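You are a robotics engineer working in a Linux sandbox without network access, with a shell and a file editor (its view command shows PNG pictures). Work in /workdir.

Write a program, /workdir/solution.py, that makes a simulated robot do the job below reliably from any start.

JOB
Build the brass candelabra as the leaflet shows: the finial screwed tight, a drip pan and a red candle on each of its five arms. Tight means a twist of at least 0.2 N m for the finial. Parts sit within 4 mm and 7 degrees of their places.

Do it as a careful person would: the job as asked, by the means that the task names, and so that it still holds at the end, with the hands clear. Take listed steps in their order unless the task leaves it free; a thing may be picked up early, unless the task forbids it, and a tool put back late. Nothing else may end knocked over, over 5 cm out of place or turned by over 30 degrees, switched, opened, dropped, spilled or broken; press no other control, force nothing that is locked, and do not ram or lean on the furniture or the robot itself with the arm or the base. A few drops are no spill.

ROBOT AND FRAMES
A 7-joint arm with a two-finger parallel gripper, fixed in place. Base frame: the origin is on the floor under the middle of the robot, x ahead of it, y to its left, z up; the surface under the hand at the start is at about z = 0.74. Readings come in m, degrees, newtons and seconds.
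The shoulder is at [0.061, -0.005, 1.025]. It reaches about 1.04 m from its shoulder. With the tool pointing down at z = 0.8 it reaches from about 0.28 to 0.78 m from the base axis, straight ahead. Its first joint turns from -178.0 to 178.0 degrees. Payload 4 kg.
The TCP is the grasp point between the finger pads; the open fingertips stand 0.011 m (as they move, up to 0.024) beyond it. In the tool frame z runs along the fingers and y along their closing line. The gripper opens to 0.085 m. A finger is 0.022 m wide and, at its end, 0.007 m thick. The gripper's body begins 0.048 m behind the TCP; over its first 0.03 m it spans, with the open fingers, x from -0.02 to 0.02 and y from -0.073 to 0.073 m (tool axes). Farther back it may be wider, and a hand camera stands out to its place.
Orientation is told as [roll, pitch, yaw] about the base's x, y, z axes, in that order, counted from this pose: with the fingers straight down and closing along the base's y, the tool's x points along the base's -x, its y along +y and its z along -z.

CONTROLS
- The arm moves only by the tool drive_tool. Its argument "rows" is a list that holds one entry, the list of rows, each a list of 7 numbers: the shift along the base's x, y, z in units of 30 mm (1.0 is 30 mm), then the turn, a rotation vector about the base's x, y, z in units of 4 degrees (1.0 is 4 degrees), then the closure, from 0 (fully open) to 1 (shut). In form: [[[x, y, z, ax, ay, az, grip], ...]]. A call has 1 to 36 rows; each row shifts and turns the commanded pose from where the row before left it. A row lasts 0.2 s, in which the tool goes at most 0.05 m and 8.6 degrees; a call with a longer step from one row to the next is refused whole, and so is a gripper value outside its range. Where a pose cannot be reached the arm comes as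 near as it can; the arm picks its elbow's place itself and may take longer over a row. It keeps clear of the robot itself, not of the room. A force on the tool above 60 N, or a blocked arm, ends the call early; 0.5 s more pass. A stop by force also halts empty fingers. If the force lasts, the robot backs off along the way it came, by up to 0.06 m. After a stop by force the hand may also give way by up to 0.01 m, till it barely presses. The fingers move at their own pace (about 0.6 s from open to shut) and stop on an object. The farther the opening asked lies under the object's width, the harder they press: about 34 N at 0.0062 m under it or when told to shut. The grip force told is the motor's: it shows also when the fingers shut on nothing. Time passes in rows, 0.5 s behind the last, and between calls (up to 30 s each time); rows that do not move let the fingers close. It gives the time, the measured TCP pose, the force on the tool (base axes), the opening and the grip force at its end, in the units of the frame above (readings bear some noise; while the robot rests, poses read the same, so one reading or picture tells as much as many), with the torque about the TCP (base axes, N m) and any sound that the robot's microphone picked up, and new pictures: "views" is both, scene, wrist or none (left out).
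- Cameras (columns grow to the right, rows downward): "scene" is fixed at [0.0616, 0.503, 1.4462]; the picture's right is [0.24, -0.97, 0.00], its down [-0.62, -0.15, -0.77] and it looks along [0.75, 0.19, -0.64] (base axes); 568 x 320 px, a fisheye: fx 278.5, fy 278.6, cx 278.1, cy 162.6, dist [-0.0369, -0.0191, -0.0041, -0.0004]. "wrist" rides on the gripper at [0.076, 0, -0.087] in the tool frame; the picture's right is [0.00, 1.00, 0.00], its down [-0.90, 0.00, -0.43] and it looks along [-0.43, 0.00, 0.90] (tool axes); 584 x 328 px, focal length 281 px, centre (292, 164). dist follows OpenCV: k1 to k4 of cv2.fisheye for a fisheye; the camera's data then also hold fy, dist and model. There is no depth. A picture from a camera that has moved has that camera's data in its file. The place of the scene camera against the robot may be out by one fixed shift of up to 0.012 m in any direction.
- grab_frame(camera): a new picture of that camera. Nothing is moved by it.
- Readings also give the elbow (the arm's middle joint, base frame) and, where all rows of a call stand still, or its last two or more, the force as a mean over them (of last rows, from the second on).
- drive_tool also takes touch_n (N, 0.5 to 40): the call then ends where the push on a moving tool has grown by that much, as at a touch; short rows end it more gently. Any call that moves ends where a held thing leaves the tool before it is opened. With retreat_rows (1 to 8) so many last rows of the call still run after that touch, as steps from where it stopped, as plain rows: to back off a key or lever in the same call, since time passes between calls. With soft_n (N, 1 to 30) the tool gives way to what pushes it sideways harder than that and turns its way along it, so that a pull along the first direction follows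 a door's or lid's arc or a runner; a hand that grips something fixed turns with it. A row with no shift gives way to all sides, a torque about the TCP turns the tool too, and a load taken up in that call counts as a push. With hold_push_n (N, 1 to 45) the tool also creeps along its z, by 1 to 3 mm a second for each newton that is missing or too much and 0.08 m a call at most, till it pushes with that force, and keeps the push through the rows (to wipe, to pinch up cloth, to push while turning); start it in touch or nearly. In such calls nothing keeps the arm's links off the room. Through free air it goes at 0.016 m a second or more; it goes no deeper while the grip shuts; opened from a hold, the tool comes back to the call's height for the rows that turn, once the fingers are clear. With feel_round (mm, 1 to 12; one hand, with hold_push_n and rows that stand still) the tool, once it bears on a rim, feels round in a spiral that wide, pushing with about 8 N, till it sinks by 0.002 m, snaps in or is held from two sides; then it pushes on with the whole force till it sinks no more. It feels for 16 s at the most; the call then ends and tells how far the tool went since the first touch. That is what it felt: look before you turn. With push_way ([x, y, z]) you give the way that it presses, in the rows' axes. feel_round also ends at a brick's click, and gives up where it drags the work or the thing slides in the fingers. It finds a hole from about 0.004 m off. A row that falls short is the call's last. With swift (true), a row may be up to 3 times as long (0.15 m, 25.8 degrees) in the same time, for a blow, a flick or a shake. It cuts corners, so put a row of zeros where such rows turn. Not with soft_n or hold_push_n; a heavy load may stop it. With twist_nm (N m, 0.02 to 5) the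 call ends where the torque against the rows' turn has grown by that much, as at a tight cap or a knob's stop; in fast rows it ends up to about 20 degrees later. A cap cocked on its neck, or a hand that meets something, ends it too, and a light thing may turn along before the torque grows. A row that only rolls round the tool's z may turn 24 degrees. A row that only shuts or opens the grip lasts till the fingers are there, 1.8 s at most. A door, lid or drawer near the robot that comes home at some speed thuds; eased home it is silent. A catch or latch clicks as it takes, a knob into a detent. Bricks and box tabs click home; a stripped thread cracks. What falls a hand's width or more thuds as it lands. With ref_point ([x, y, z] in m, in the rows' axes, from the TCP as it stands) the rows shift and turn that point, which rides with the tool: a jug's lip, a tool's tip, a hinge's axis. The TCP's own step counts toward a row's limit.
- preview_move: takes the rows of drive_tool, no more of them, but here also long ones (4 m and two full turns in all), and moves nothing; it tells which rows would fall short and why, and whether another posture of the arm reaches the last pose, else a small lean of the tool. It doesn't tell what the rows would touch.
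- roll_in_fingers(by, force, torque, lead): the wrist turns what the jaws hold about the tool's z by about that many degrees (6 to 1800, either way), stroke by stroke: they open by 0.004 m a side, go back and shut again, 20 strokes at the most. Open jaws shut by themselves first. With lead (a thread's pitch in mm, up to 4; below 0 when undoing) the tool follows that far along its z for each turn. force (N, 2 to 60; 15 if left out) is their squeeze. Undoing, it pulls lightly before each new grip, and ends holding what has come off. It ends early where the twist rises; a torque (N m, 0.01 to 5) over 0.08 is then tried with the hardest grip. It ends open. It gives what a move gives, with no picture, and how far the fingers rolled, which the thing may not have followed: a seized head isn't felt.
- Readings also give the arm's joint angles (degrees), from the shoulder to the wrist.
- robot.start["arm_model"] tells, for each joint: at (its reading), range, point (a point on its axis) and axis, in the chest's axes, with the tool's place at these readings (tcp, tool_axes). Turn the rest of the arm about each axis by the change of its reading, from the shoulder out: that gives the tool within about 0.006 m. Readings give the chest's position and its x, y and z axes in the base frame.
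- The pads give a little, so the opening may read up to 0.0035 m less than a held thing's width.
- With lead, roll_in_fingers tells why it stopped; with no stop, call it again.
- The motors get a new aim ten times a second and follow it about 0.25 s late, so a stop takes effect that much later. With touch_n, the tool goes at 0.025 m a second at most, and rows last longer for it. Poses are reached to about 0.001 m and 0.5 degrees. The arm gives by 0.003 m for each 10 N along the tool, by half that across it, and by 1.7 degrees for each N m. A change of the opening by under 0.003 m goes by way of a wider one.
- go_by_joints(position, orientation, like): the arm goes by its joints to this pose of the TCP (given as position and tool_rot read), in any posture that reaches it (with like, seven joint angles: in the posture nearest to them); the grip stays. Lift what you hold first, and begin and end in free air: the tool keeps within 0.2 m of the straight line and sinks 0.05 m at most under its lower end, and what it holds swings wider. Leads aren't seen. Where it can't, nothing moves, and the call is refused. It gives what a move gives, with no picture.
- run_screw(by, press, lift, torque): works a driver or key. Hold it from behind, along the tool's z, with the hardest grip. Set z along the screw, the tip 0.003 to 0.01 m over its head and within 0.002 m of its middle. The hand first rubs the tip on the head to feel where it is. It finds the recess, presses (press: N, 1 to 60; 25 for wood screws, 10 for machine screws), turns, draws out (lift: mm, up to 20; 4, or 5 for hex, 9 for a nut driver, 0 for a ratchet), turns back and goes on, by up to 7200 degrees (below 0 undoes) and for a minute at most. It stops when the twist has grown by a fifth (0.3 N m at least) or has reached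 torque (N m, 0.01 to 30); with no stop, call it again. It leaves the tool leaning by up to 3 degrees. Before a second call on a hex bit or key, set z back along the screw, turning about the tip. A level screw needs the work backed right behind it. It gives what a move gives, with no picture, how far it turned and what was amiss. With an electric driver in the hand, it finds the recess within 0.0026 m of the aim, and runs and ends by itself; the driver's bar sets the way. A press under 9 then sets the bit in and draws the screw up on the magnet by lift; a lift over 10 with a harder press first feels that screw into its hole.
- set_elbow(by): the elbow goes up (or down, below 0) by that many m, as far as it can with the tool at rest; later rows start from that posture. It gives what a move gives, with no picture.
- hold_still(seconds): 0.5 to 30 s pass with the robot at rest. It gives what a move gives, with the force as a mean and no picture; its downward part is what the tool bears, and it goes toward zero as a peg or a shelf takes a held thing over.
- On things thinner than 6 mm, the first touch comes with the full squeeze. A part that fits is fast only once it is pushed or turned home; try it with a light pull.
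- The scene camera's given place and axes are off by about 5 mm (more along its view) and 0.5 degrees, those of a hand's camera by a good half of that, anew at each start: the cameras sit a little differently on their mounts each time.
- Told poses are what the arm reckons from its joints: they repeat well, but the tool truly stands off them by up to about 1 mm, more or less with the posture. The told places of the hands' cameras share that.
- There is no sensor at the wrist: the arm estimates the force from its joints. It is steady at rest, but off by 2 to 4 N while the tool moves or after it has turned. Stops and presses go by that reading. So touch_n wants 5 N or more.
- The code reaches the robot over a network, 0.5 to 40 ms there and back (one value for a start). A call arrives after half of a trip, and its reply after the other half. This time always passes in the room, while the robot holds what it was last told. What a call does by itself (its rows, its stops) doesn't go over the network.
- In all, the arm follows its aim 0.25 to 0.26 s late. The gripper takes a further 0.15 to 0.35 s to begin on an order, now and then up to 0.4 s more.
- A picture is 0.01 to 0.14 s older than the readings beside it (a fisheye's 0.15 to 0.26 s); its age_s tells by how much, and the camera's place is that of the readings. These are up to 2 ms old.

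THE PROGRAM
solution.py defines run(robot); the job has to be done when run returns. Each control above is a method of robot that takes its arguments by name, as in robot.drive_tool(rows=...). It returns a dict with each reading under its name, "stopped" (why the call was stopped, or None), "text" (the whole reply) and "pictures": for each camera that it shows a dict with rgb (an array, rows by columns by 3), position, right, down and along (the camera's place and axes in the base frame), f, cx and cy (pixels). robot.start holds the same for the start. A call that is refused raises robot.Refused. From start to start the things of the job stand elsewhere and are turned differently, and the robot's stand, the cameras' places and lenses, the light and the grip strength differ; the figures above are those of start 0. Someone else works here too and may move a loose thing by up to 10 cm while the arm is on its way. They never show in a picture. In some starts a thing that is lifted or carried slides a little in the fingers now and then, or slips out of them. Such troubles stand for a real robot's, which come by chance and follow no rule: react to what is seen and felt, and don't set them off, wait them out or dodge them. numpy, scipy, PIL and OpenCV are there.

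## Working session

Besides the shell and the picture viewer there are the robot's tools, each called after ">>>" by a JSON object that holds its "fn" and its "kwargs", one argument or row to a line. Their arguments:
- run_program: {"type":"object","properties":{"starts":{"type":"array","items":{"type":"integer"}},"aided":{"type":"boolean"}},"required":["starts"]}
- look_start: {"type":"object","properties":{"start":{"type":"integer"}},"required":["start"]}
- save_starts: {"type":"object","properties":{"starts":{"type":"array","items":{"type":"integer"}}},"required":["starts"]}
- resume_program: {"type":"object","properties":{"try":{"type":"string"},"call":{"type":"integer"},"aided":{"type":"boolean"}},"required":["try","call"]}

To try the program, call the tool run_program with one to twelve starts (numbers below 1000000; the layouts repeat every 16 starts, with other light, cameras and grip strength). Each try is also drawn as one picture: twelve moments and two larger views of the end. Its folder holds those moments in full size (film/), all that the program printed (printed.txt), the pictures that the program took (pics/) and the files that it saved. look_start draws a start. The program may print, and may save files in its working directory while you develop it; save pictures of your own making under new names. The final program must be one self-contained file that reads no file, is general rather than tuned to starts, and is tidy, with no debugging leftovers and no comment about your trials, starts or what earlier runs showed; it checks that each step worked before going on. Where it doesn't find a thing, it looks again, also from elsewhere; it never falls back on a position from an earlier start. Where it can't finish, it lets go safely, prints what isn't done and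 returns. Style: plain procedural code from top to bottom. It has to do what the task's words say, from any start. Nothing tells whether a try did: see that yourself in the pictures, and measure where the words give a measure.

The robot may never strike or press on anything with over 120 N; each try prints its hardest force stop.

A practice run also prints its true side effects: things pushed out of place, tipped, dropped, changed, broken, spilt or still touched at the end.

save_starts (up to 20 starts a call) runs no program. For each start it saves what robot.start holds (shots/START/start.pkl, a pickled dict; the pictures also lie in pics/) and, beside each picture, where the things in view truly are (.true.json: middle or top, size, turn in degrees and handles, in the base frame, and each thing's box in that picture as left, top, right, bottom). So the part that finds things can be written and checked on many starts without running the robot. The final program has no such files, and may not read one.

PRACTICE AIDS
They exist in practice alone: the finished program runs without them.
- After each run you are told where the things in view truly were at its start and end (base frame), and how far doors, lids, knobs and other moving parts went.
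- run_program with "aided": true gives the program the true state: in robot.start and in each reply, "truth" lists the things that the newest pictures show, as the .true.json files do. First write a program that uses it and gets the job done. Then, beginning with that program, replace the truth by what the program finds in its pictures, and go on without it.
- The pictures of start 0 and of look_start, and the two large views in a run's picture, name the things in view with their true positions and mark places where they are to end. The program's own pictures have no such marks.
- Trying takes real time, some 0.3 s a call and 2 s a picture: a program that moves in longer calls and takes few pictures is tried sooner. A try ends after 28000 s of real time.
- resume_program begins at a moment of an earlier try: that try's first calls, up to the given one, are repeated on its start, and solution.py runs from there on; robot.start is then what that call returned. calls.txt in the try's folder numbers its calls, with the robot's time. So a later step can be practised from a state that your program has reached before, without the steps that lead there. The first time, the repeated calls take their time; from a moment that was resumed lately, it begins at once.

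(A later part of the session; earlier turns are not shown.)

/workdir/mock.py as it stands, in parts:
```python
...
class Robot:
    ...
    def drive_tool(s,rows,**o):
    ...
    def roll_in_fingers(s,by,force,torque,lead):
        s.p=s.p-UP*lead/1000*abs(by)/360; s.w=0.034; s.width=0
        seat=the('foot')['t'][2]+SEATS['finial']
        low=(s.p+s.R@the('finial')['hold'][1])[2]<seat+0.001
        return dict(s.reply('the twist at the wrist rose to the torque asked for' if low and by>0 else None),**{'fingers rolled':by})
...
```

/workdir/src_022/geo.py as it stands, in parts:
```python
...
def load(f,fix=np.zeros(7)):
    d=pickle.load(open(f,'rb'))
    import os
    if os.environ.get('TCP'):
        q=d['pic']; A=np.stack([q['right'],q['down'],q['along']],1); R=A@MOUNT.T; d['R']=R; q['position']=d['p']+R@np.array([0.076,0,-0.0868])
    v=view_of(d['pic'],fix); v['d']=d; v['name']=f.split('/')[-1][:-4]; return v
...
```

View /workdir/runs/022_start32/film.png

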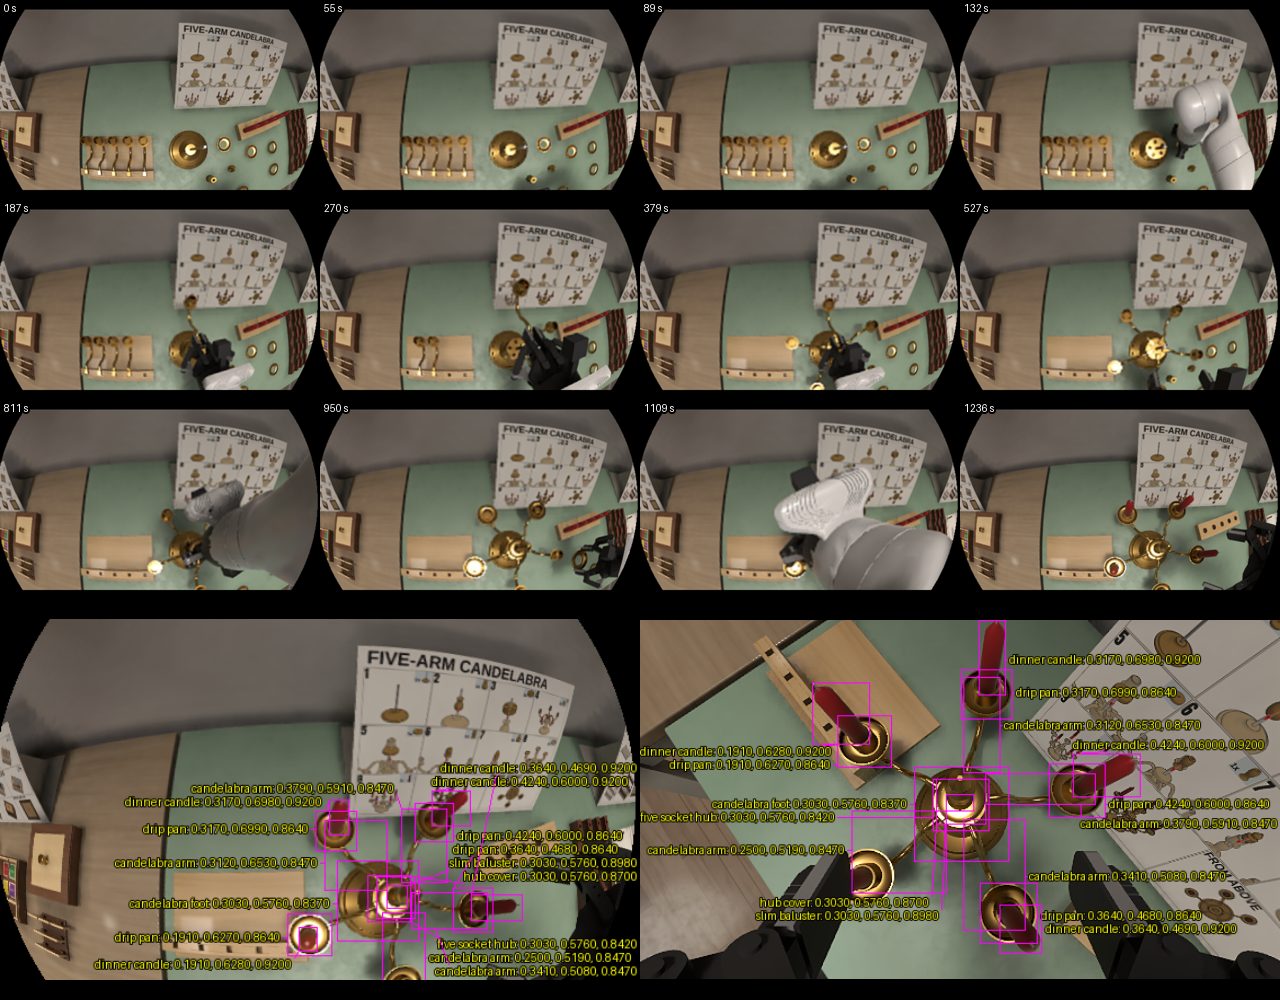

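```bash
cd /workdir && python -c "
from PIL import Image
im=Image.open('runs/022_start32/film.png');print(im.size)
im=Image.open('runs/022_start32/film/11_1236s.png');print(im.size)
"; cat runs/022_start32/printed.txt | head -60; grep -n "def check_work" -A75 solution.py
```

```text
(1280, 1000)
(640, 400)
Setback: the cover slipped out of the fingers.
Setback: the pan slipped out of the fingers.
The candelabra is built.
2176:def check_work():
2177-    """Looks the finished candelabra over; a pan or candle that is not in its place counts as missing again."""
2178-    views = study_candelabra()
2179-    for part in parts("pan") + parts("candle"):
2180-        give = (3, 3, 0.5, 3, 3, 0)
2181-        if not sits(part, views, give) and not sits(part, look_round(part["t"] + middle_of(part["kind"]), 3), give):
2182-            forget(part)
2183-    return not missing()
2184-
2185-
2186-def lower(part):
2187-    """Lets go of the held part where it is, once it touches down."""
2188-    feel_to(W["p"] - UP * (body(part)[:, 2].min() - W["table"]))
2189-    release(part, "fallen")
2190-
2191-
2192-def leave():
2193-    """Sets down what is still held and lifts the open hand clear."""
2194-    for set_down in (put_down, lower):
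2195-        try:
2196-            for part in parts(state="held"):
2197-                set_down(part)
2198-        except Trouble as trouble:
2199-            print(f"Setback: {trouble}.")
2200-    set_opening(max(W["opening"], 0.04))
2201-    go(np.r_[W["p"][:2], max(W["p"][2], W["table"] + 0.3)])
2202-
2203-
2204-def run(robot):
2205-    picture = robot.start["pictures"]["wrist"]
2206-    W.update(robot=robot, parts=[], skins={}, holders={}, dropped=set(), fix=np.zeros(6), table=0.74, tone=None,
2207-             closure=0.0, flipped=False, calibrated=False, stale=True, stuck=False, tight=False, final_heading=0.0,
2208-             clutter=np.zeros((MAP_CELLS, MAP_CELLS), np.float32), bare=np.zeros((MAP_CELLS, MAP_CELLS), bool))
2209-    note(robot.start)
2210-    W["aim"] = W["p"], W["R"]
2211-    W["shoulder"] = np.array(robot.start["chest position"]) + np.array(robot.start["arm_model"]["point"][0]) * [1, 1, 0]
2212-    W["mount"] = (picture["position"] - W["p"]) @ camera_axes(picture)
2213-    W["lens"], W["sight"] = (picture["position"] - W["p"]) @ W["R"], picture["along"] @ W["R"]
2214-    try:
2215-        go(np.r_[W["p"][:2], max(W["p"][2], 1.07)])
2216-        for _ in range(3):
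2217-            if not all(mount_all(kind) for kind in ORDER) or check_work():
2218-                break
2219-    except (Trouble, robot.Refused) as trouble:
2220-        print(f"Stopping: {trouble}.")
2221-    leave()
2222-    undone = [f"{NAMES[kind]} ({len(parts(kind, 'mounted'))} of {COUNT[kind]} on)" for kind in ORDER
2223-              if len(parts(kind, "mounted")) < COUNT[kind]] + ["tightening the finial"] * (not W["tight"])
2224-    print("Not done: " + ", ".join(undone) if undone else "The candelabra is built.")
```

```bash
cd /workdir && cat > tile_end.py <<'E'
import sys,glob,os
from PIL import Image,ImageDraw
def last(run,k,n=3):
    fs=sorted(glob.glob(f'runs/{run}_start{k}/pics/*_wrist.png'),key=lambda f:int(os.path.basename(f).split('_')[0]))
    return fs[-n:]
run=sys.argv[1]; ks=[int(a) for a in sys.argv[3:]]
W,H=584,328
im=Image.new('RGB',(W*3,H*len(ks)))
for i,k in enumerate(ks):
    for j,f in enumerate(last(run,k)):
        p=Image.open(f).convert('RGB').resize((W,H))
        ImageDraw.Draw(p).text((4,4),f'{k} {os.path.basename(f)}',fill=(0,255,255))
        im.paste(p,(j*W,i*H))
im.save(sys.argv[2])
E
python tile_end.py 022 end_a.png 32 33 34; python tile_end.py 022 end_b.png 35 36 37; python tile_end.py 022 end_c.png 38 39 40; python tile_end.py 022 end_d.png 41 42 43
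```

```text
(no output)
```

View /workdir/end_a.png

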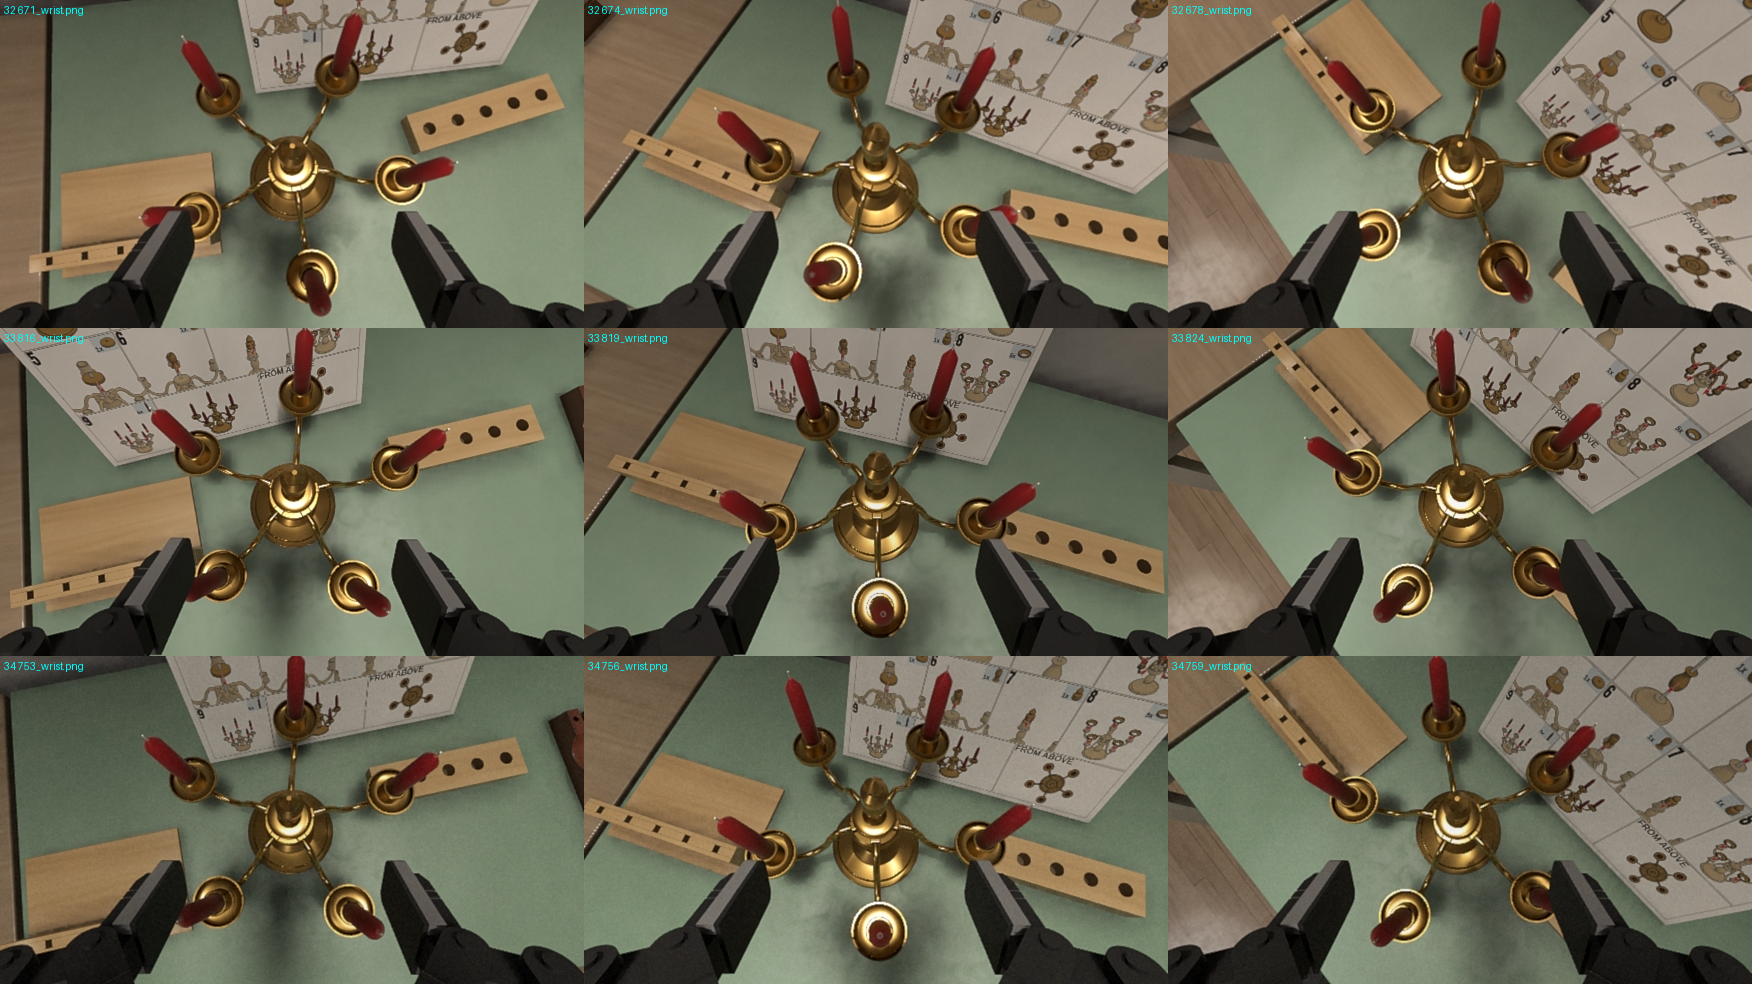

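View /workdir/end_b.png

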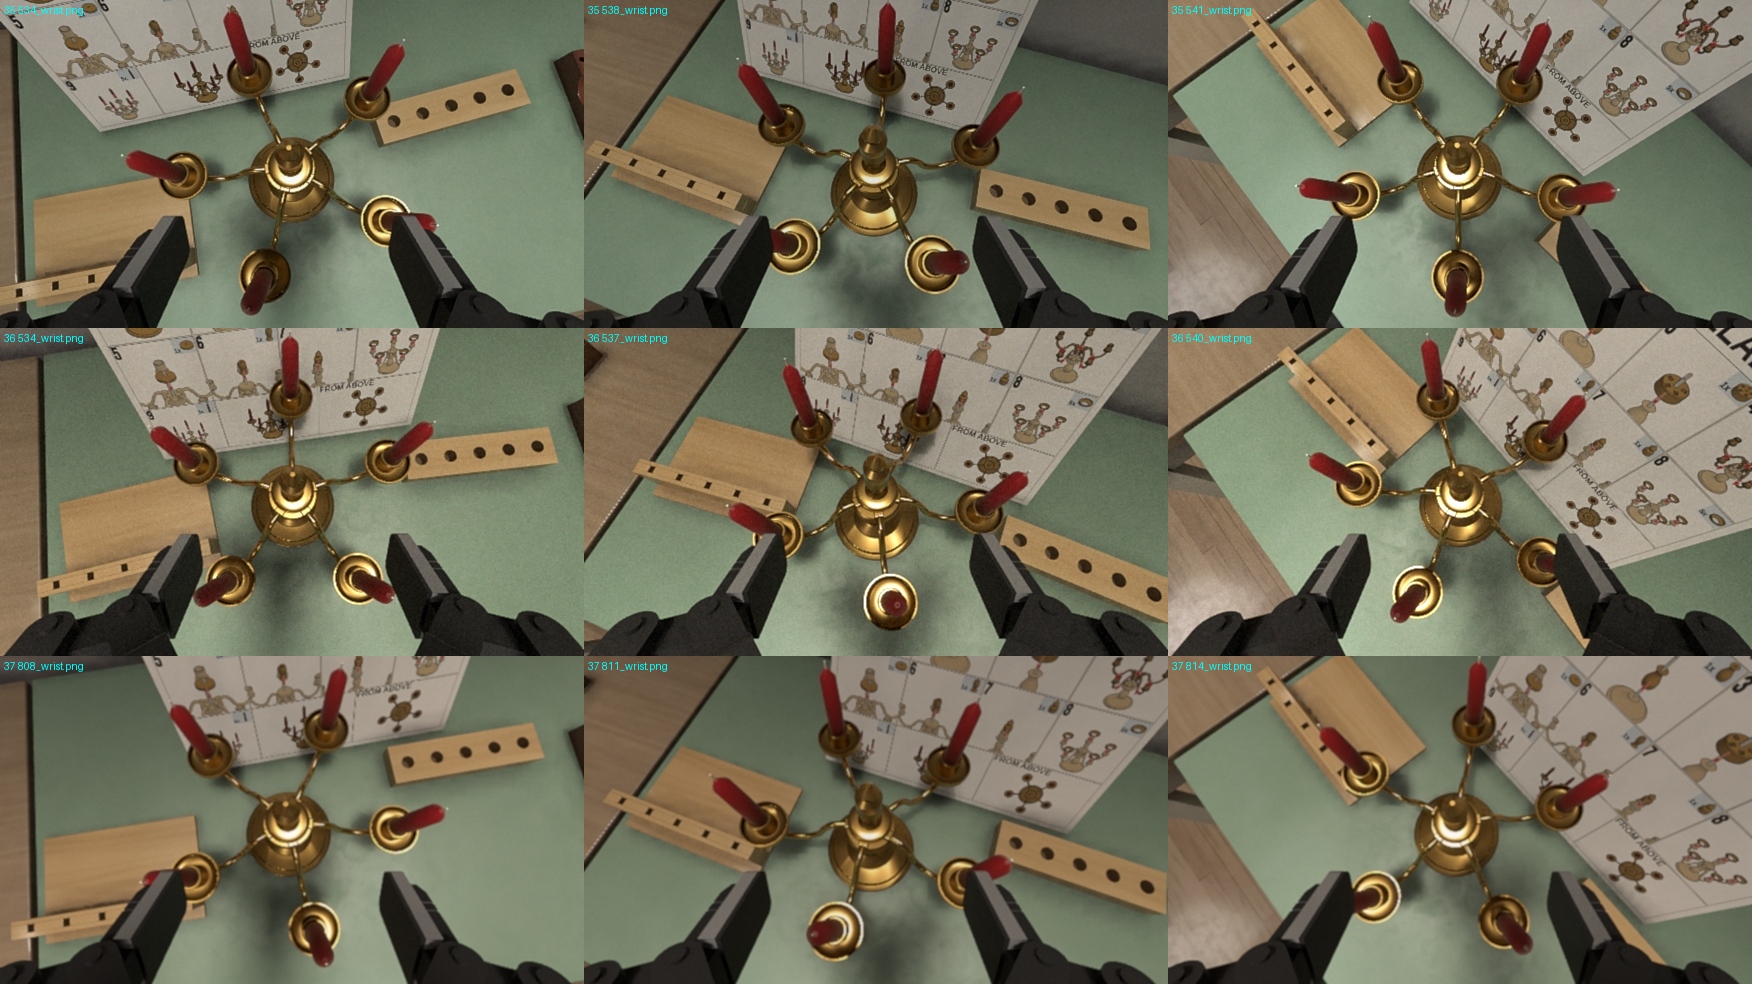

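View /workdir/end_c.png

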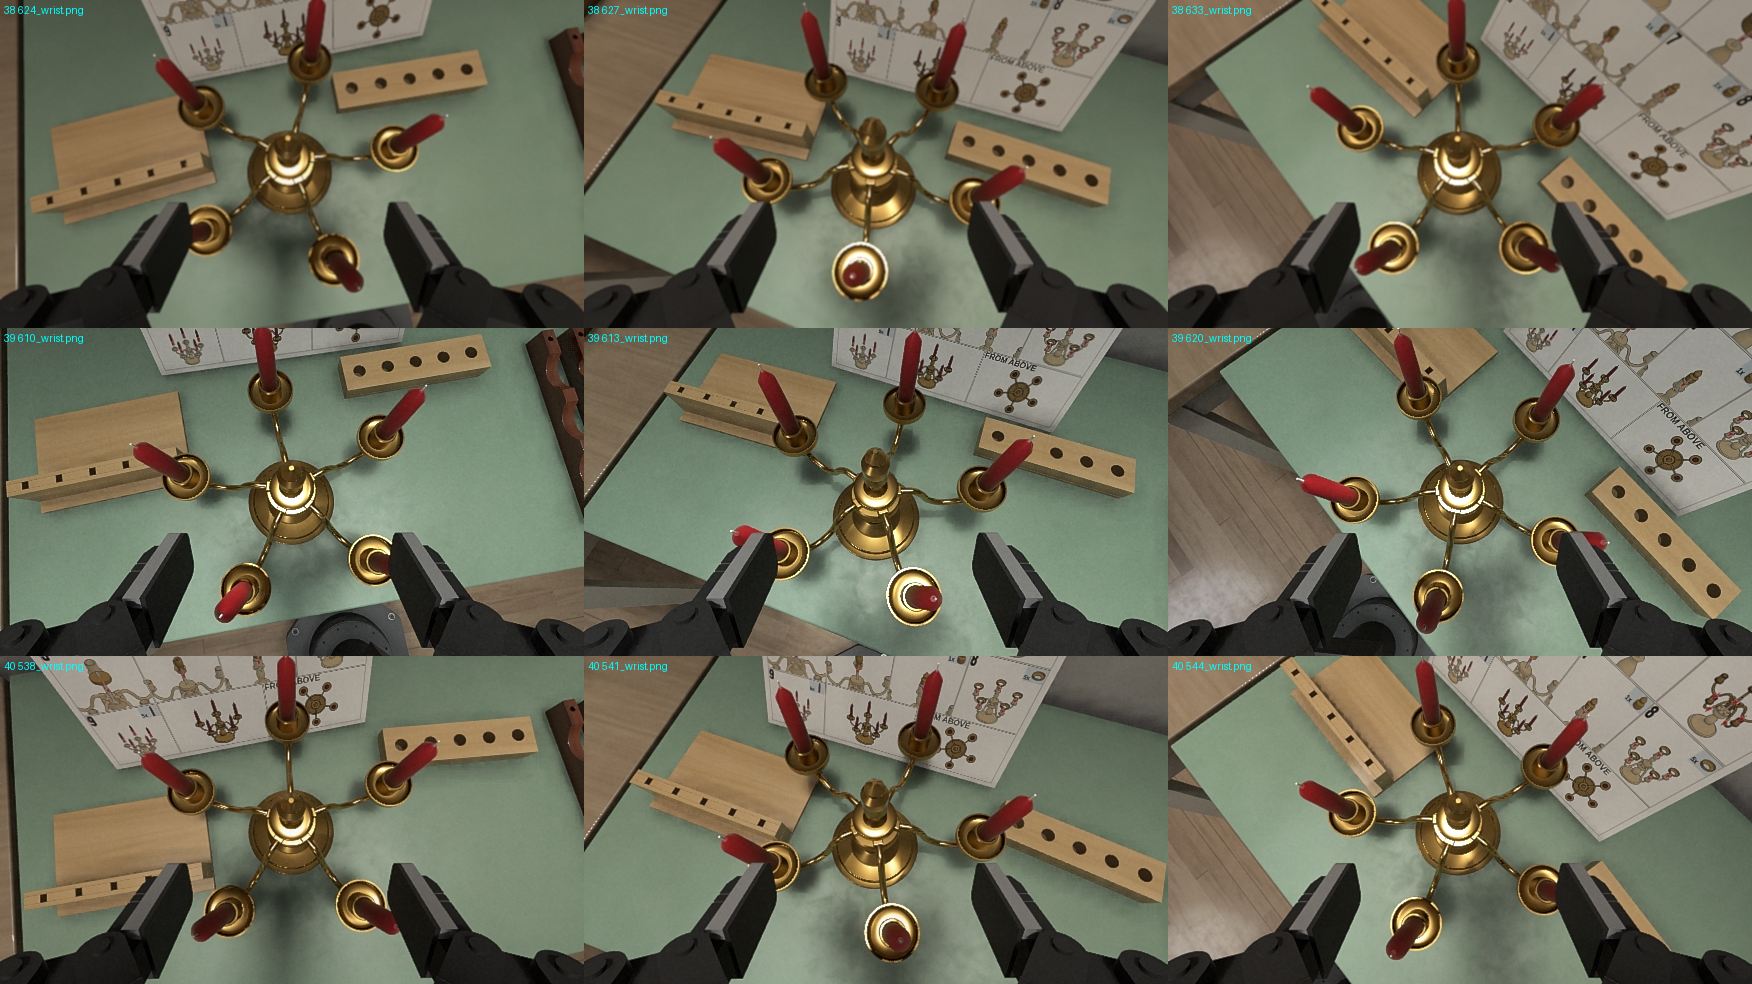

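View /workdir/end_d.png

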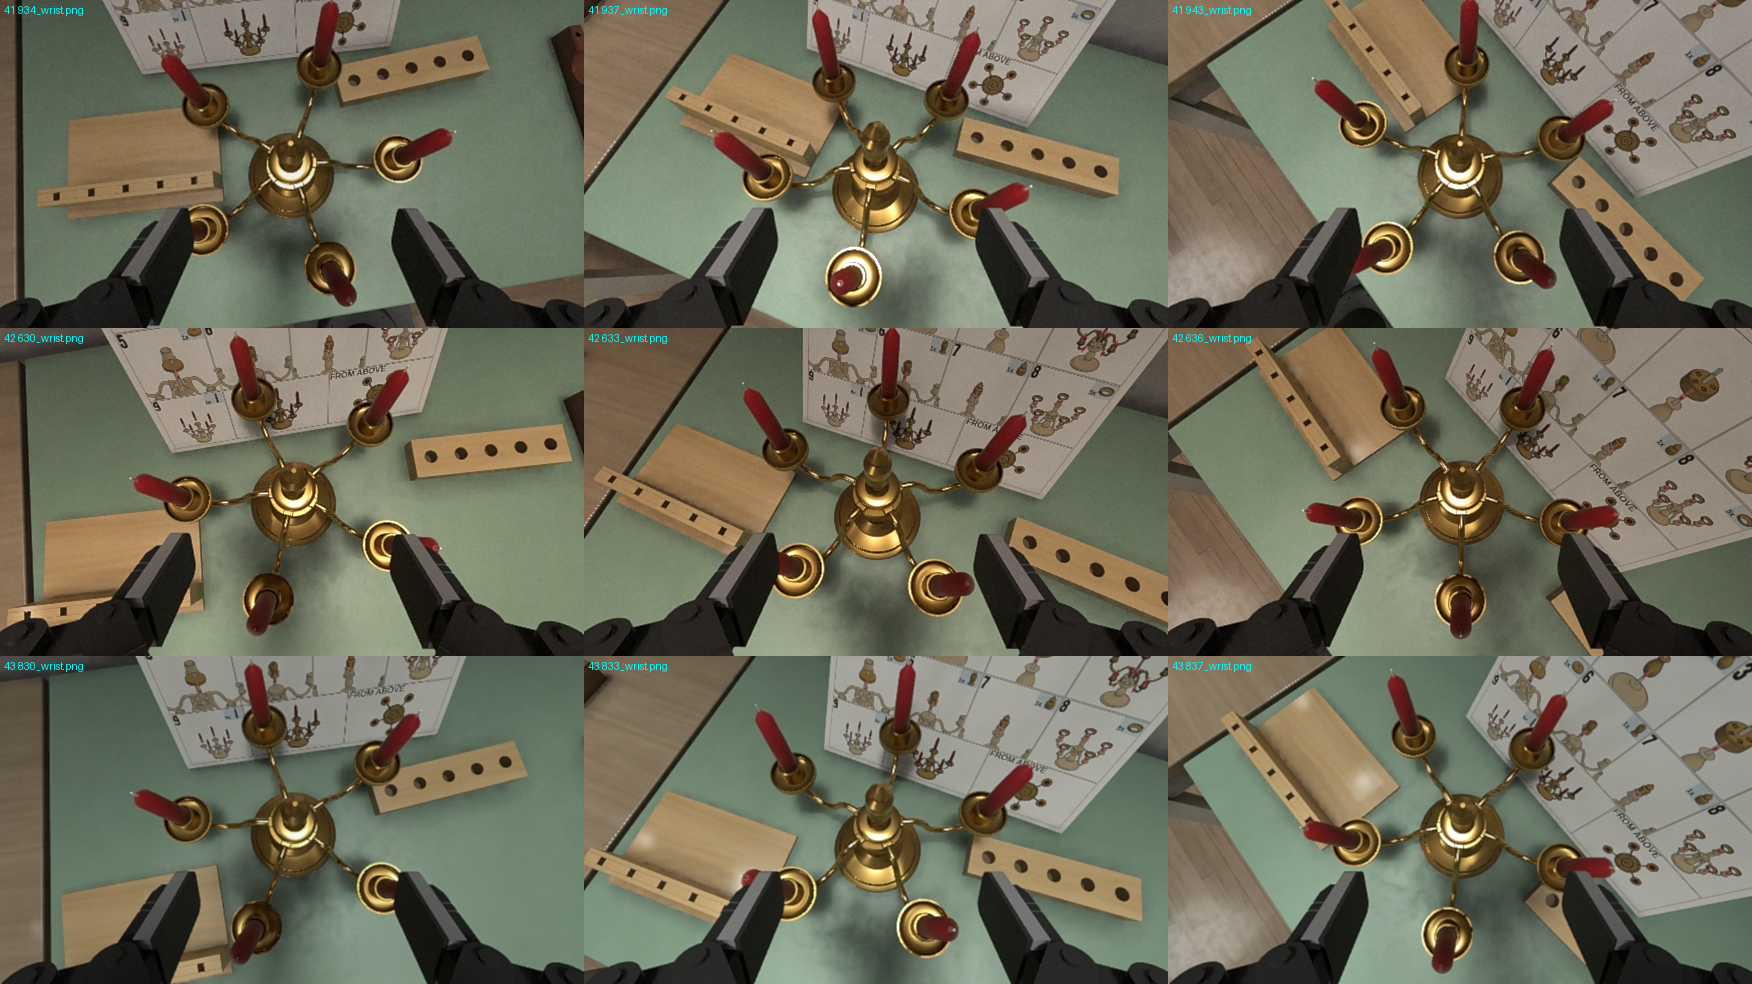

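```bash
cd /workdir && grep -n "def clear_sweep" -A45 solution.py; grep -n "clear_sweep" solution.py; grep -n "def tighten\|def screw" solution.py; for k in 32 33 34 35 36 37 38 39 40 41 42 43; do echo "== $k"; grep -i "roll_in" runs/022_start$k/calls.txt | cut -c1-260; done
```

```text
1800:def clear_sweep():
1801-    """Moves the foot if the arms, as they go round, would meet something, or if it stands out of easy reach."""
1802-    foot, cells = the("foot"), map_cells()
1803-    things = parts(state="loose") + parts(state="fallen")
1804-    top, reach = heights(things), gap(cells, W["shoulder"])
1805-    slack = np.min([room_below(top, 0.062) - 0.132, room_below(top, 0.098) - 0.147, 0.66 - reach, reach - 0.5], axis=0)
1806-    if slack[cell_of(foot["t"])] >= 0:
1807-        return
1808-    floor, spots = room_below(top, -0.01), cells[gap(cells, foot["t"]) < 0.13]
1809-    way = np.min([floor[cell_of(foot["t"] + (spots - foot["t"]) * s)] for s in (0.4, 0.7, 1)], axis=0)
1810-    score = np.minimum(slack[cell_of(spots)], 0.008) + 3 * np.minimum(way - 0.075, 0) - 0.1 * gap(spots, foot["t"])
1811-    spot = spots[score.argmax()]
1812-    if gap(spot, foot["t"]) < 0.005:
1813-        return
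1814-    heading, lean, _ = best_grip("foot", foot["t"], things)
1815-    p, R = grip_pose("foot", foot["t"], heading, lean)
1816-    before = spin(heading) @ (-0.06, 0, 0.07)
1817-    travel(p + before, R, 0.04, False)
1818-    find_rod([look()])
1819-    p, R = grip_pose("foot", foot["t"], heading, lean)
1820-    go(p + UP * 0.07)
1821-    feel_to(p)
1822-    set_opening(0)
1823-    by = spot - foot["t"]
1824-    rise(0.012, 0.004)
1825-    go(W["aim"][0] + by, step=0.008)
1826-    rise(-0.012, 0.003)
1827-    set_opening(0.04)
1828-    move_mounted(by)
1829-    go(p + by + UP * 0.07)
1830-    go(p + by + before)
1831-    find_rod([look()])
1832-
1833-
1834-def plan_arms():
1835-    """Chooses how the arms will stand at the end, and returns the loose parts that they would shut in."""
1836-    foot, plans = the("foot"), []
1837-    near = [p for p in parts(state="loose") if p["kind"] != "arm" and gap(p["t"], foot["t"]) < 0.22]
1838-    for heading in entry_heading() + np.arange(-36, 36, 6):
1839-        arms = [new_part("arm", t, R) for R, t in sockets(dict(the("hub"), R=spin(heading)))]
1840-        pans = [new_part("pan", cup_point(arm, CUP_SEATS["pan"])) for arm in arms]
1841-        rooms = [plan_pick(p, others(p) + arms + pans * (p["kind"] in CUP_SEATS))[2] for p in near]
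1842-        shut_in = [p for p, room in zip(near, rooms) if room < 0.008]
1843-        plans.append((sum(5 if p["kind"] == "candle" else 1 for p in shut_in) - sum(rooms), heading, shut_in))
1844-    _, W["final_heading"], shut_in = min(plans, key=lambda plan: plan[0])
1845-    return [p for p in shut_in if p["kind"] != "candle"]
1800:def clear_sweep():
2032:    clear_sweep()
2129:        clear_sweep()
1777:def screw_on(finial):
== 32
351 691.2 s roll_in_fingers
352 750.6 s roll_in_fingers
353 811.4 s roll_in_fingers
354 830.4 s roll_in_fingers
== 33
535 1149.8 s roll_in_fingers
536 1218.3 s roll_in_fingers
537 1277.6 s roll_in_fingers
538 1295.0 s roll_in_fingers
== 34
485 1016.6 s roll_in_fingers
486 1075.8 s roll_in_fingers
487 1135.7 s roll_in_fingers
488 1153.0 s roll_in_fingers
== 35
288 558.0 s roll_in_fingers
289 618.1 s roll_in_fingers
290 676.9 s roll_in_fingers
291 704.2 s roll_in_fingers
== 36
268 549.8 s roll_in_fingers
269 608.7 s roll_in_fingers
270 676.1 s roll_in_fingers
271 694.0 s roll_in_fingers
== 37
487 1085.3 s roll_in_fingers
488 1145.0 s roll_in_fingers
489 1204.9 s roll_in_fingers
490 1223.4 s roll_in_fingers
== 38
364 705.9 s roll_in_fingers
365 764.3 s roll_in_fingers
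366 823.1 s roll_in_fingers
367 849.8 s roll_in_fingers
== 39
344 687.8 s roll_in_fingers
345 748.7 s roll_in_fingers
346 808.5 s roll_in_fingers
347 835.0 s roll_in_fingers
== 40
285 568.2 s roll_in_fingers
286 628.3 s roll_in_fingers
287 688.3 s roll_in_fingers
288 705.8 s roll_in_fingers
== 41
646 1390.1 s roll_in_fingers
647 1448.9 s roll_in_fingers
648 1507.9 s roll_in_fingers
649 1545.4 s roll_in_fingers
== 42
367 702.8 s roll_in_fingers
368 764.6 s roll_in_fingers
369 826.0 s roll_in_fingers
370 844.6 s roll_in_fingers
== 43
497 1057.3 s roll_in_fingers
498 1117.6 s roll_in_fingers
499 1178.8 s roll_in_fingers
500 1195.1 s roll_in_fingers
```

```bash
cd /workdir && sed -n 1770,1799p solution.py; cat rs.sh mk.sh; for k in 33 41 43; do tail -4 runs/022_start$k/calls.txt; done; ls shots | head -3; python - <<'E'
import json,glob
f=sorted(glob.glob('shots/0/**/*.true.json',recursive=True))[0]
d=json.load(open(f)); print(f, type(d)); 
print(json.dumps(d)[:1500])
E
```

```text
        turns += reply["fingers rolled"] / 360
        if reply["stopped"]:
            break
    W["aim"], W["closure"] = (W["p"], W["R"]), 1 - W["opening"] / WIDEST
    return reply["stopped"] or "", turns


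def screw_on(finial):
    """Sets the finial on the rod's thread and rolls it until it is tight; if it binds early, backs off and goes on."""
    onto_rod(finial, 0.004)
    seat = the("foot")["t"] + UP * SEATS["finial"]
    seated = pose_for(finial, finial["R"], np.zeros(3), seat)[0]
    finial["state"], stopped, turns = "mounted", "", 0
    for _ in range(3):
        if stopped:
            turns += roll(-360, -1.25, 1)[1]
        elif W["p"][2] < seated[2]:
            go(seated + UP * 0.003)
        stopped, made = roll(720, 1.25, 4)
        turns += made
        W["tight"] = "torque asked for" in stopped and (turns > 5.5 or W["p"][2] < seated[2] + 0.003)
        if W["tight"]:
            break
    release(finial, "mounted", 0.045)
    rise(0.04)
    verify(finial, np.eye(3), seat)


# ---------------------------------------------------------------- the arms

# usage: rs.sh RUN/pic UNTIL [plan]   builds a debug solution that resumes there, prints the call
cd /workdir; sh mk.sh; python - "$1" "$2" "${3:-[]}" <<'PY'
import sys,pickle,glob
s=open('solution.py').read().replace("RESUME, UNTIL, PLAN = None, None, []",f"RESUME, UNTIL, PLAN = {sys.argv[1]!r} or None, {sys.argv[2]!r}, {sys.argv[3]}")
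open('solution.py','w').write(s)
if sys.argv[1]: print('call',pickle.load(open(glob.glob(f'runs/{sys.argv[1]}*.pkl')[0],'rb'))['call'])
PY
cd /workdir; if [ "$1" = final ]; then cat src/p[0-9]*.py > solution.py; else cat src/p[0-9]*.py src/z_debug.py > solution.py; fi; python -m py_compile solution.py && wc -l solution.py
749 1595.2 s drive_tool
750 1595.9 s drive_tool
751 1598.4 s drive_tool
752 1599.1 s drive_tool
865 1855.5 s drive_tool
866 1856.2 s drive_tool
867 1858.7 s drive_tool
868 1859.4 s drive_tool
777 1642.7 s drive_tool
778 1643.4 s drive_tool
779 1645.9 s drive_tool
780 1646.6 s drive_tool
0
1
10
shots/0/pics/000_scene.true.json <class 'dict'>
{"time_s": 0.0, "things": [{"name": "candelabra foot", "centre": [0.303, 0.576, 0.837], "size": [0.136, 0.136, 0.194], "yaw": -55.0, "tilt": 0, "foot_top_z": [0.74, 0.934], "box": [238, 275, 294, 332]}, {"name": "thick baluster", "centre": [0.188, 0.428, 0.767], "size": [0.042, 0.042, 0.055], "yaw": -45.0, "tilt": 0, "foot_top_z": [0.74, 0.795], "box": [307, 350, 326, 367]}, {"name": "five socket hub", "centre": [0.134, 0.475, 0.751], "size": [0.062, 0.062, 0.022], "yaw": -66.0, "tilt": 0, "foot_top_z": [0.74, 0.762], "box": [277, 363, 306, 387]}, {"name": "hub cover", "centre": [0.232, 0.335, 0.745], "size": [0.052, 0.052, 0.011], "yaw": -24.0, "tilt": 0, "foot_top_z": [0.74, 0.751], "box": [343, 338, 368, 359]}, {"name": "slim baluster", "centre": [0.275, 0.446, 0.762], "size": [0.028, 0.028, 0.045], "yaw": -39.0, "tilt": 0, "foot_top_z": [0.74, 0.785], "box": [308, 320, 322, 334]}, {"name": "candelabra arm", "centre": [0.054, 0.802, 0.791], "size": [0.127, 0.036, 0.077], "yaw": 46.0, "tilt": 4, "foot_top_z": [0.748, 0.833], "box": [128, 329, 161, 379]}, {"name": "drip pan", "centre": [0.401, 0.487, 0.745], "size":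 [0.056, 0.053, 0.011], "yaw": -68.0, "tilt": 0, "foot_top_z": [0.74, 0.751], "box": [298, 274, 319, 294]}, {"name": "dinner candle", "centre": [0.489, 0.453, 0.803], "size": [0.019, 0.019, 0.11], "yaw": -36.0, "tilt": 0, "foot_top_z": [0.748, 0.858], "box": [324, 236, 335, 258]}, {"name": "candelabra arm", "centre": [0.088, 0.769, 0.791], "size": [0.127, 0.036, 0
```

```bash
cd /workdir && sed -n 1,75p solution.py | cut -c1-170; sed -n 1760,1775p solution.py
```

```text
"""Builds the five-arm brass candelabra, guided by the wrist camera.

Lengths are in metres and angles in degrees; the shapes of the parts are written in millimetres.
A part is a dict with its kind, its pose (R, t) in the base frame and its state: loose, fallen, held or mounted.
"""
import itertools
import math

import cv2
import numpy as np
from scipy.spatial import cKDTree
from scipy.spatial.transform import Rotation

W = {}  # all that is known of the robot and the room
UP = np.array([0.0, 0.0, 1.0])
TOOL_DOWN = np.diag([-1.0, 1.0, -1.0])


# ---------------------------------------------------------------- small geometry

def unit(v):
    return v / (np.linalg.norm(v, axis=-1, keepdims=True) + 1e-12)


def spin(heading, droop=0.0):
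    """Axes turned to a heading, with their x dipped by droop."""
    return Rotation.from_euler("yz", [droop, heading], degrees=True).as_matrix()


def turned(vector):
    return Rotation.from_rotvec(vector).as_matrix()


def heading_of(v):
    return math.degrees(math.atan2(v[1], v[0]))


def wrapped(angle, period=360.0):
    return (angle + period / 2) % period - period / 2


def angle_between(a, b):
    return math.degrees(math.acos(np.clip(unit(a) @ unit(b), -1, 1)))


def gap(a, b):
    """Distance in plan."""
    return np.linalg.norm((np.asarray(a)[..., :2] - np.asarray(b)[..., :2]), axis=-1)


def corners(low, high):
    return np.array(np.meshgrid(*zip(low, high))).reshape(3, -1).T


def ramp(x, low, high):
    return np.clip((x - low) / (high - low), 0, 1)


# ---------------------------------------------------------------- the parts

def lathe(profile, creases=(), x=0.0):
    """A turned body from its (radius, height) outline; creases are corners that show as lines."""
    p = np.array(profile, float) / 1000
    grid = np.zeros((int(p[:, 1].max() * 4000) + 3, int(p[:, 0].max() * 4000) + 3), np.uint8)
    cv2.fillPoly(grid, [np.round(p * 4000 * 16).astype(np.int32)], 1, shift=4)
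    grid = cv2.erode(grid, np.ones((3, 3), np.uint8))
    return dict(profile=p, grid=grid, creases=creases, centre=np.array([x / 1000, 0, 0]))


def socket_lines():
    lines = []
    for k in range(5):
        ring = np.array([(14, -4.1, 22), (24, -4.1, 22), (24, 4.1, 22), (14, 4.1, 22)]) @ spin(72 * k).T / 1000
        lines += [(ring[i - 1], ring[i]) for i in range(4)]
    return np.array(lines)
    rise(max(0.07, foot["t"][2] + ROD_TOP + 0.03 - W["p"][2]))
    verify(part, spin(heading), seat)
    foot["hidden"] = 0.024, SEATS[kind] + SHAPES[kind]["profile"][:, 1].max()


def roll(by, lead, calls):
    """Rolls the finial in the fingers, by so much at a call, until the robot stops; returns why, and the turns made."""
    turns = 0
    for _ in range(calls):
        reply = note(W["robot"].roll_in_fingers(by=by, force=15, torque=0.3, lead=lead))
        turns += reply["fingers rolled"] / 360
        if reply["stopped"]:
            break
    W["aim"], W["closure"] = (W["p"], W["R"]), 1 - W["opening"] / WIDEST
    return reply["stopped"] or "", turns
```

```bash
cd /workdir && grep -n "^SEATS\|^GRIPS\|^CUP_SEATS\|^ROD_TOP\|^GRIP\|^HOLD" -A3 solution.py | cut -c1-200 | head -40; grep -n "finial" solution.py | head -20 | cut -c1-200; grep -rh "rolled\|torque asked" runs/0[01]*/printed.txt | cut -c1-300 | tail -8
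```

```text
1006:ROD_TOP = 0.194
1007:SEATS = dict(thick=0.036, hub=0.091, cover=0.1245, slim=0.1355, finial=0.1805)  # heights over the table
1008-SOCKET = np.array([0.0197, 0, 0.022])  # an arm's place in the hub's axes
1009-CUP_RIM, CUP_SEATS = 0.0312, dict(pan=0.0061, candle=0.0112)  # heights in an arm's axes
1010-
--
1259:GRIPS = dict(foot=(0.008, 0.155, 0.17, (25, 15)), thick=(0.0416, 0.009, 0.018, (25,)),
1260-             hub=(0.0616, 0.004, 0.012, (25, 20)), cover=(0.0516, 0.0015, 0.006, (15, 20, 25)),
1261-             slim=(0.0256, 0.018, 0.029, (20, 10, 30)), finial=(0.0264, 0.003, 0.009, (0,)),
1262-             pan=(0.055, 0.0015, 0.007, (25, 20, 30)), candle=(0.0174, 0.062, 0.076, (5, 10, 15, 20, 25)),
95:    "finial": lathe([(0, 0), (13, 0), (13.3, 13.4), (11.2, 18.7), (7.8, 22.7), (9.5, 28.4), (0.4, 41), (0, 41)], [2]),
471:COUNT = dict(foot=1, hub=1, thick=1, cover=1, slim=1, finial=1, pan=5, candle=5, arm=5)
1007:SEATS = dict(thick=0.036, hub=0.091, cover=0.1245, slim=0.1355, finial=0.1805)  # heights over the table
1261:             slim=(0.0256, 0.018, 0.029, (20, 10, 30)), finial=(0.0264, 0.003, 0.009, (0,)),
1434:STEADY = dict(foot=(5, 0.002), thick=(17, 0.003), slim=(17, 0.003), finial=(22, 0.004), candle=(5, 0.002),
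1739:        if kind == "finial" and off_axis or ease(p, R) < -10:
1766:    """Rolls the finial in the fingers, by so much at a call, until the robot stops; returns why, and the turns made."""
1777:def screw_on(finial):
1778:    """Sets the finial on the rod's thread and rolls it until it is tight; if it binds early, backs off and goes on."""
1779:    onto_rod(finial, 0.004)
1780:    seat = the("foot")["t"] + UP * SEATS["finial"]
1781:    seated = pose_for(finial, finial["R"], np.zeros(3), seat)[0]
1782:    finial["state"], stopped, turns = "mounted", "", 0
1793:    release(finial, "mounted", 0.045)
1795:    verify(finial, np.eye(3), seat)
1887:    if not arms or parts("finial", "mounted") or gap(way, (0, 0)) > 0.2:
2094:ORDER = ("thick", "hub", "arm", "cover", "slim", "finial", "pan", "candle")
2095:NAMES = dict(thick="thick baluster", hub="hub", arm="arms", cover="hub cover", slim="slim baluster", finial="finial",
2132:    if kind in ("cover", "slim", "finial"):
2151:        dict(arm=plug_in, finial=screw_on, pan=onto_cup, candle=onto_cup).get(part["kind"], stack)(part)
      >> mean force: [1.76, 1.18, -0.63] | fingers rolled: 720.0 | strokes: 6
      >> mean force: [0.69, -0.68, 0.59] | fingers rolled: 720.0 | strokes: 6
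roll t 516.8 p [0.3037, 0.5762, 0.951] err [0.3 0.7 0.8] rot [-0.7, 0.1, -124.3] F [-0.3, -1.4, 0.9] w 0.0392 gf 0.0 stop the twist at the wrist rose to the torque asked for
      >> mean force: [-0.62, -1.34, 0.91] | fingers rolled: 711.0 | strokes: 7 | stopped: the twist at the wrist rose to the torque asked for
['stopped', 'text', 'time_s', 'position', 'tool_rot', 'force', 'mean force', 'ft_torque', 'grip_width', 'grip_force', 'joint angles', 'elbow', 'chest position', 'chest axes', 'fingers rolled', 'strokes', 'truth', 'pictures'] 0.0
```

```bash
cd /workdir && cat > probe_end.py <<'E'
import numpy as np
from scipy.spatial.transform import Rotation


def run(robot):
    st = dict(robot.start)
    seen = {}

    def take(r, fresh=False):
        tr = r.get("truth") or []
        tr = tr.get("things", tr) if isinstance(tr, dict) else tr
        for t in tr:
            seen[(t["name"], tuple(np.round(t["centre"], 2)))] = t
        return tr

    def move(p, rot=None, grip=0.0, n=None):
        d = np.array(p) - np.array(st["position"])
        rv = np.zeros(3)
        if rot is not None:
            rv = (Rotation.from_euler("xyz", rot, degrees=True) * Rotation.from_euler("xyz", st["tool_rot"], degrees=True).inv()).as_rotvec(degrees=True)
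        n = n or int(max(2, np.linalg.norm(d) / 0.02, np.linalg.norm(rv) / 5)) + 1
        r = robot.drive_tool(rows=[[[*(d / n / 0.03), *(rv / n / 4), grip]] * n + [[0, 0, 0, 0, 0, 0, grip]] * 2])
        st.update(r)
        return r

    take(robot.grab_frame(camera="wrist"))
    take(robot.grab_frame(camera="scene"))
    foot = [t for t in seen.values() if t["name"] == "candelabra foot"][0]
    c = np.array(foot["centre"])
    yaw = st["tool_rot"][2]
    move([*st["position"][:2], 1.06], [0, 0, yaw])
    for a in range(0, 360, 72):
        u = np.array([np.cos(np.radians(a)), np.sin(np.radians(a))])
        move([*(c[:2] + 0.12 * u), 1.02], [0, 0, yaw])
        take(robot.grab_frame(camera="wrist"))
    move([*c[:2], 1.02], [0, 0, yaw], 0.5)
    move([*c[:2], 0.975], [0, 0, yaw], 0.5)
    before = take(robot.grab_frame(camera="wrist"))
    for t in sorted(seen.values(), key=lambda t: t["name"]):
        d = np.array(t["centre"]) - c
        if np.hypot(*d[:2]) < 0.15 and t["centre"][2] > 0.78:
            print(f'{t["name"]:18s} r {1000*np.hypot(*d[:2]):6.1f} az {np.degrees(np.arctan2(d[1], d[0])):7.1f} z {t.get("foot_top_z")} tilt {t.get("tilt")} yaw {t.get("yaw")}')
    move([*c[:2], 0.948], [0, 0, yaw], 0.5, 8)
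    r = robot.roll_in_fingers(by=40, force=15, torque=0.22, lead=1.25)
    st.update(r)
    print("twist test:", r["stopped"], r["fingers rolled"], r["strokes"])
    move([*c[:2], 0.975], None, 0.5)
    after = take(robot.grab_frame(camera="wrist"))
    for tag, tr in (("before", before), ("after", after)):
        print(tag, [(t["name"], t["yaw"], t.get("foot_top_z")) for t in tr if "finial" in t["name"] or "foot" in t["name"]])
    move([*c[:2], 1.06], None, 0.5)
E
cp probe_end.py solution.py
```

```text
(no output)
```

>>> {"fn": "resume_program", "kwargs": {
  "try": "022_start33",
  "call": 752,
  "aided": true
}}

```text
start 33: the program ran to its end; ended at 1637 s after 21 calls; force stops 1, the hardest at 63 N; side effects: none; picture: runs/023_start33/film.png
truly, at the start (base frame, m): candelabra foot middle [0.325, 0.555, 0.837], turned -36.0 degrees; thick baluster middle [0.205, 0.505, 0.767], turned -56.0 degrees; five socket hub middle [0.141, 0.447, 0.751], turned -17.0 degrees; hub cover middle [0.221, 0.359, 0.745], turned -77.0 degrees; slim baluster middle [0.283, 0.435, 0.762], turned -72.0 degrees; candelabra arm middle [0.063, 0.811, 0.791], turned 47.0 degrees; drip pan middle [0.351, 0.395, 0.745], turned -30.0 degrees; dinner candle middle [0.493, 0.451, 0.803], turned -42.0 degrees; candelabra arm middle [0.097, 0.779, 0.791], turned 47.0 degrees; drip pan middle [0.485, 0.34, 0.745], turned -34.0 degrees; dinner candle middle [0.528, 0.42, 0.803], turned -42.0 degrees; candelabra arm middle [0.132, 0.747, 0.791], turned 47.0 degrees; drip pan middle [0.561, 0.245, 0.745], turned -51.0 degrees; dinner candle middle [0.563, 0.389, 0.803], turned -42.0 degrees; candelabra arm middle [0.167, 0.716, 0.791], turned 47.0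 degrees; drip pan middle [0.316, 0.304, 0.745], turned -65.0 degrees
truly, at the end (base frame, m): candelabra foot middle [0.325, 0.555, 0.837], turned -36.0 degrees; five socket hub middle [0.325, 0.555, 0.843], turned -169.0 degrees; hub cover middle [0.325, 0.555, 0.868], turned -32.0 degrees; slim baluster middle [0.325, 0.555, 0.898], turned 55.0 degrees; candelabra arm middle [0.062, 0.803, 0.788], turned 46.0 degrees; drip pan middle [0.369, 0.437, 0.745], turned -77.0 degrees; dinner candle middle [0.493, 0.451, 0.803], turned -42.0 degrees; candelabra arm middle [0.097, 0.779, 0.791], turned 47.0 degrees; drip pan middle [0.485, 0.34, 0.745], turned -34.0 degrees; dinner candle middle [0.528, 0.42, 0.803], turned -42.0 degrees; candelabra arm middle [0.132, 0.747, 0.791], turned 47.0 degrees; drip pan middle [0.561, 0.245, 0.745], turned -51.0 degrees; dinner candle middle [0.563, 0.389, 0.803], turned -42.0 degrees; candelabra arm middle [0.166, 0.716, 0.791], turned 47.0 degrees; drip pan middle [0.294, 0.444, 0.745], turned -113.0 degrees; dinner candle middle [0.598, 0.357, 0.803], turned -42.0 degrees
candelabra foot    r    0.0 az     0.0 z [0.74, 0.934] tilt 0 yaw -36.0
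five socket hub    r    0.0 az     0.0 z [0.829, 0.857] tilt 4 yaw -169.0
hub cover          r    0.0 az     0.0 z [0.859, 0.878] tilt 7 yaw -31.0
slim baluster      r    0.0 az     0.0 z [0.875, 0.921] tilt 2 yaw 57.0
thick baluster     r    0.0 az     0.0 z [0.776, 0.831] tilt 0 yaw -3.0
twist test: None 40.0 2
before [('candelabra foot', -36.0, [0.74, 0.934])]
after [('candelabra foot', -36.0, [0.74, 0.934])]
```

```bash
cd /workdir && cp final_022.py solution.py && ls -t runs | head -3
```

```text
023_start33
022_start41
022_start43
```

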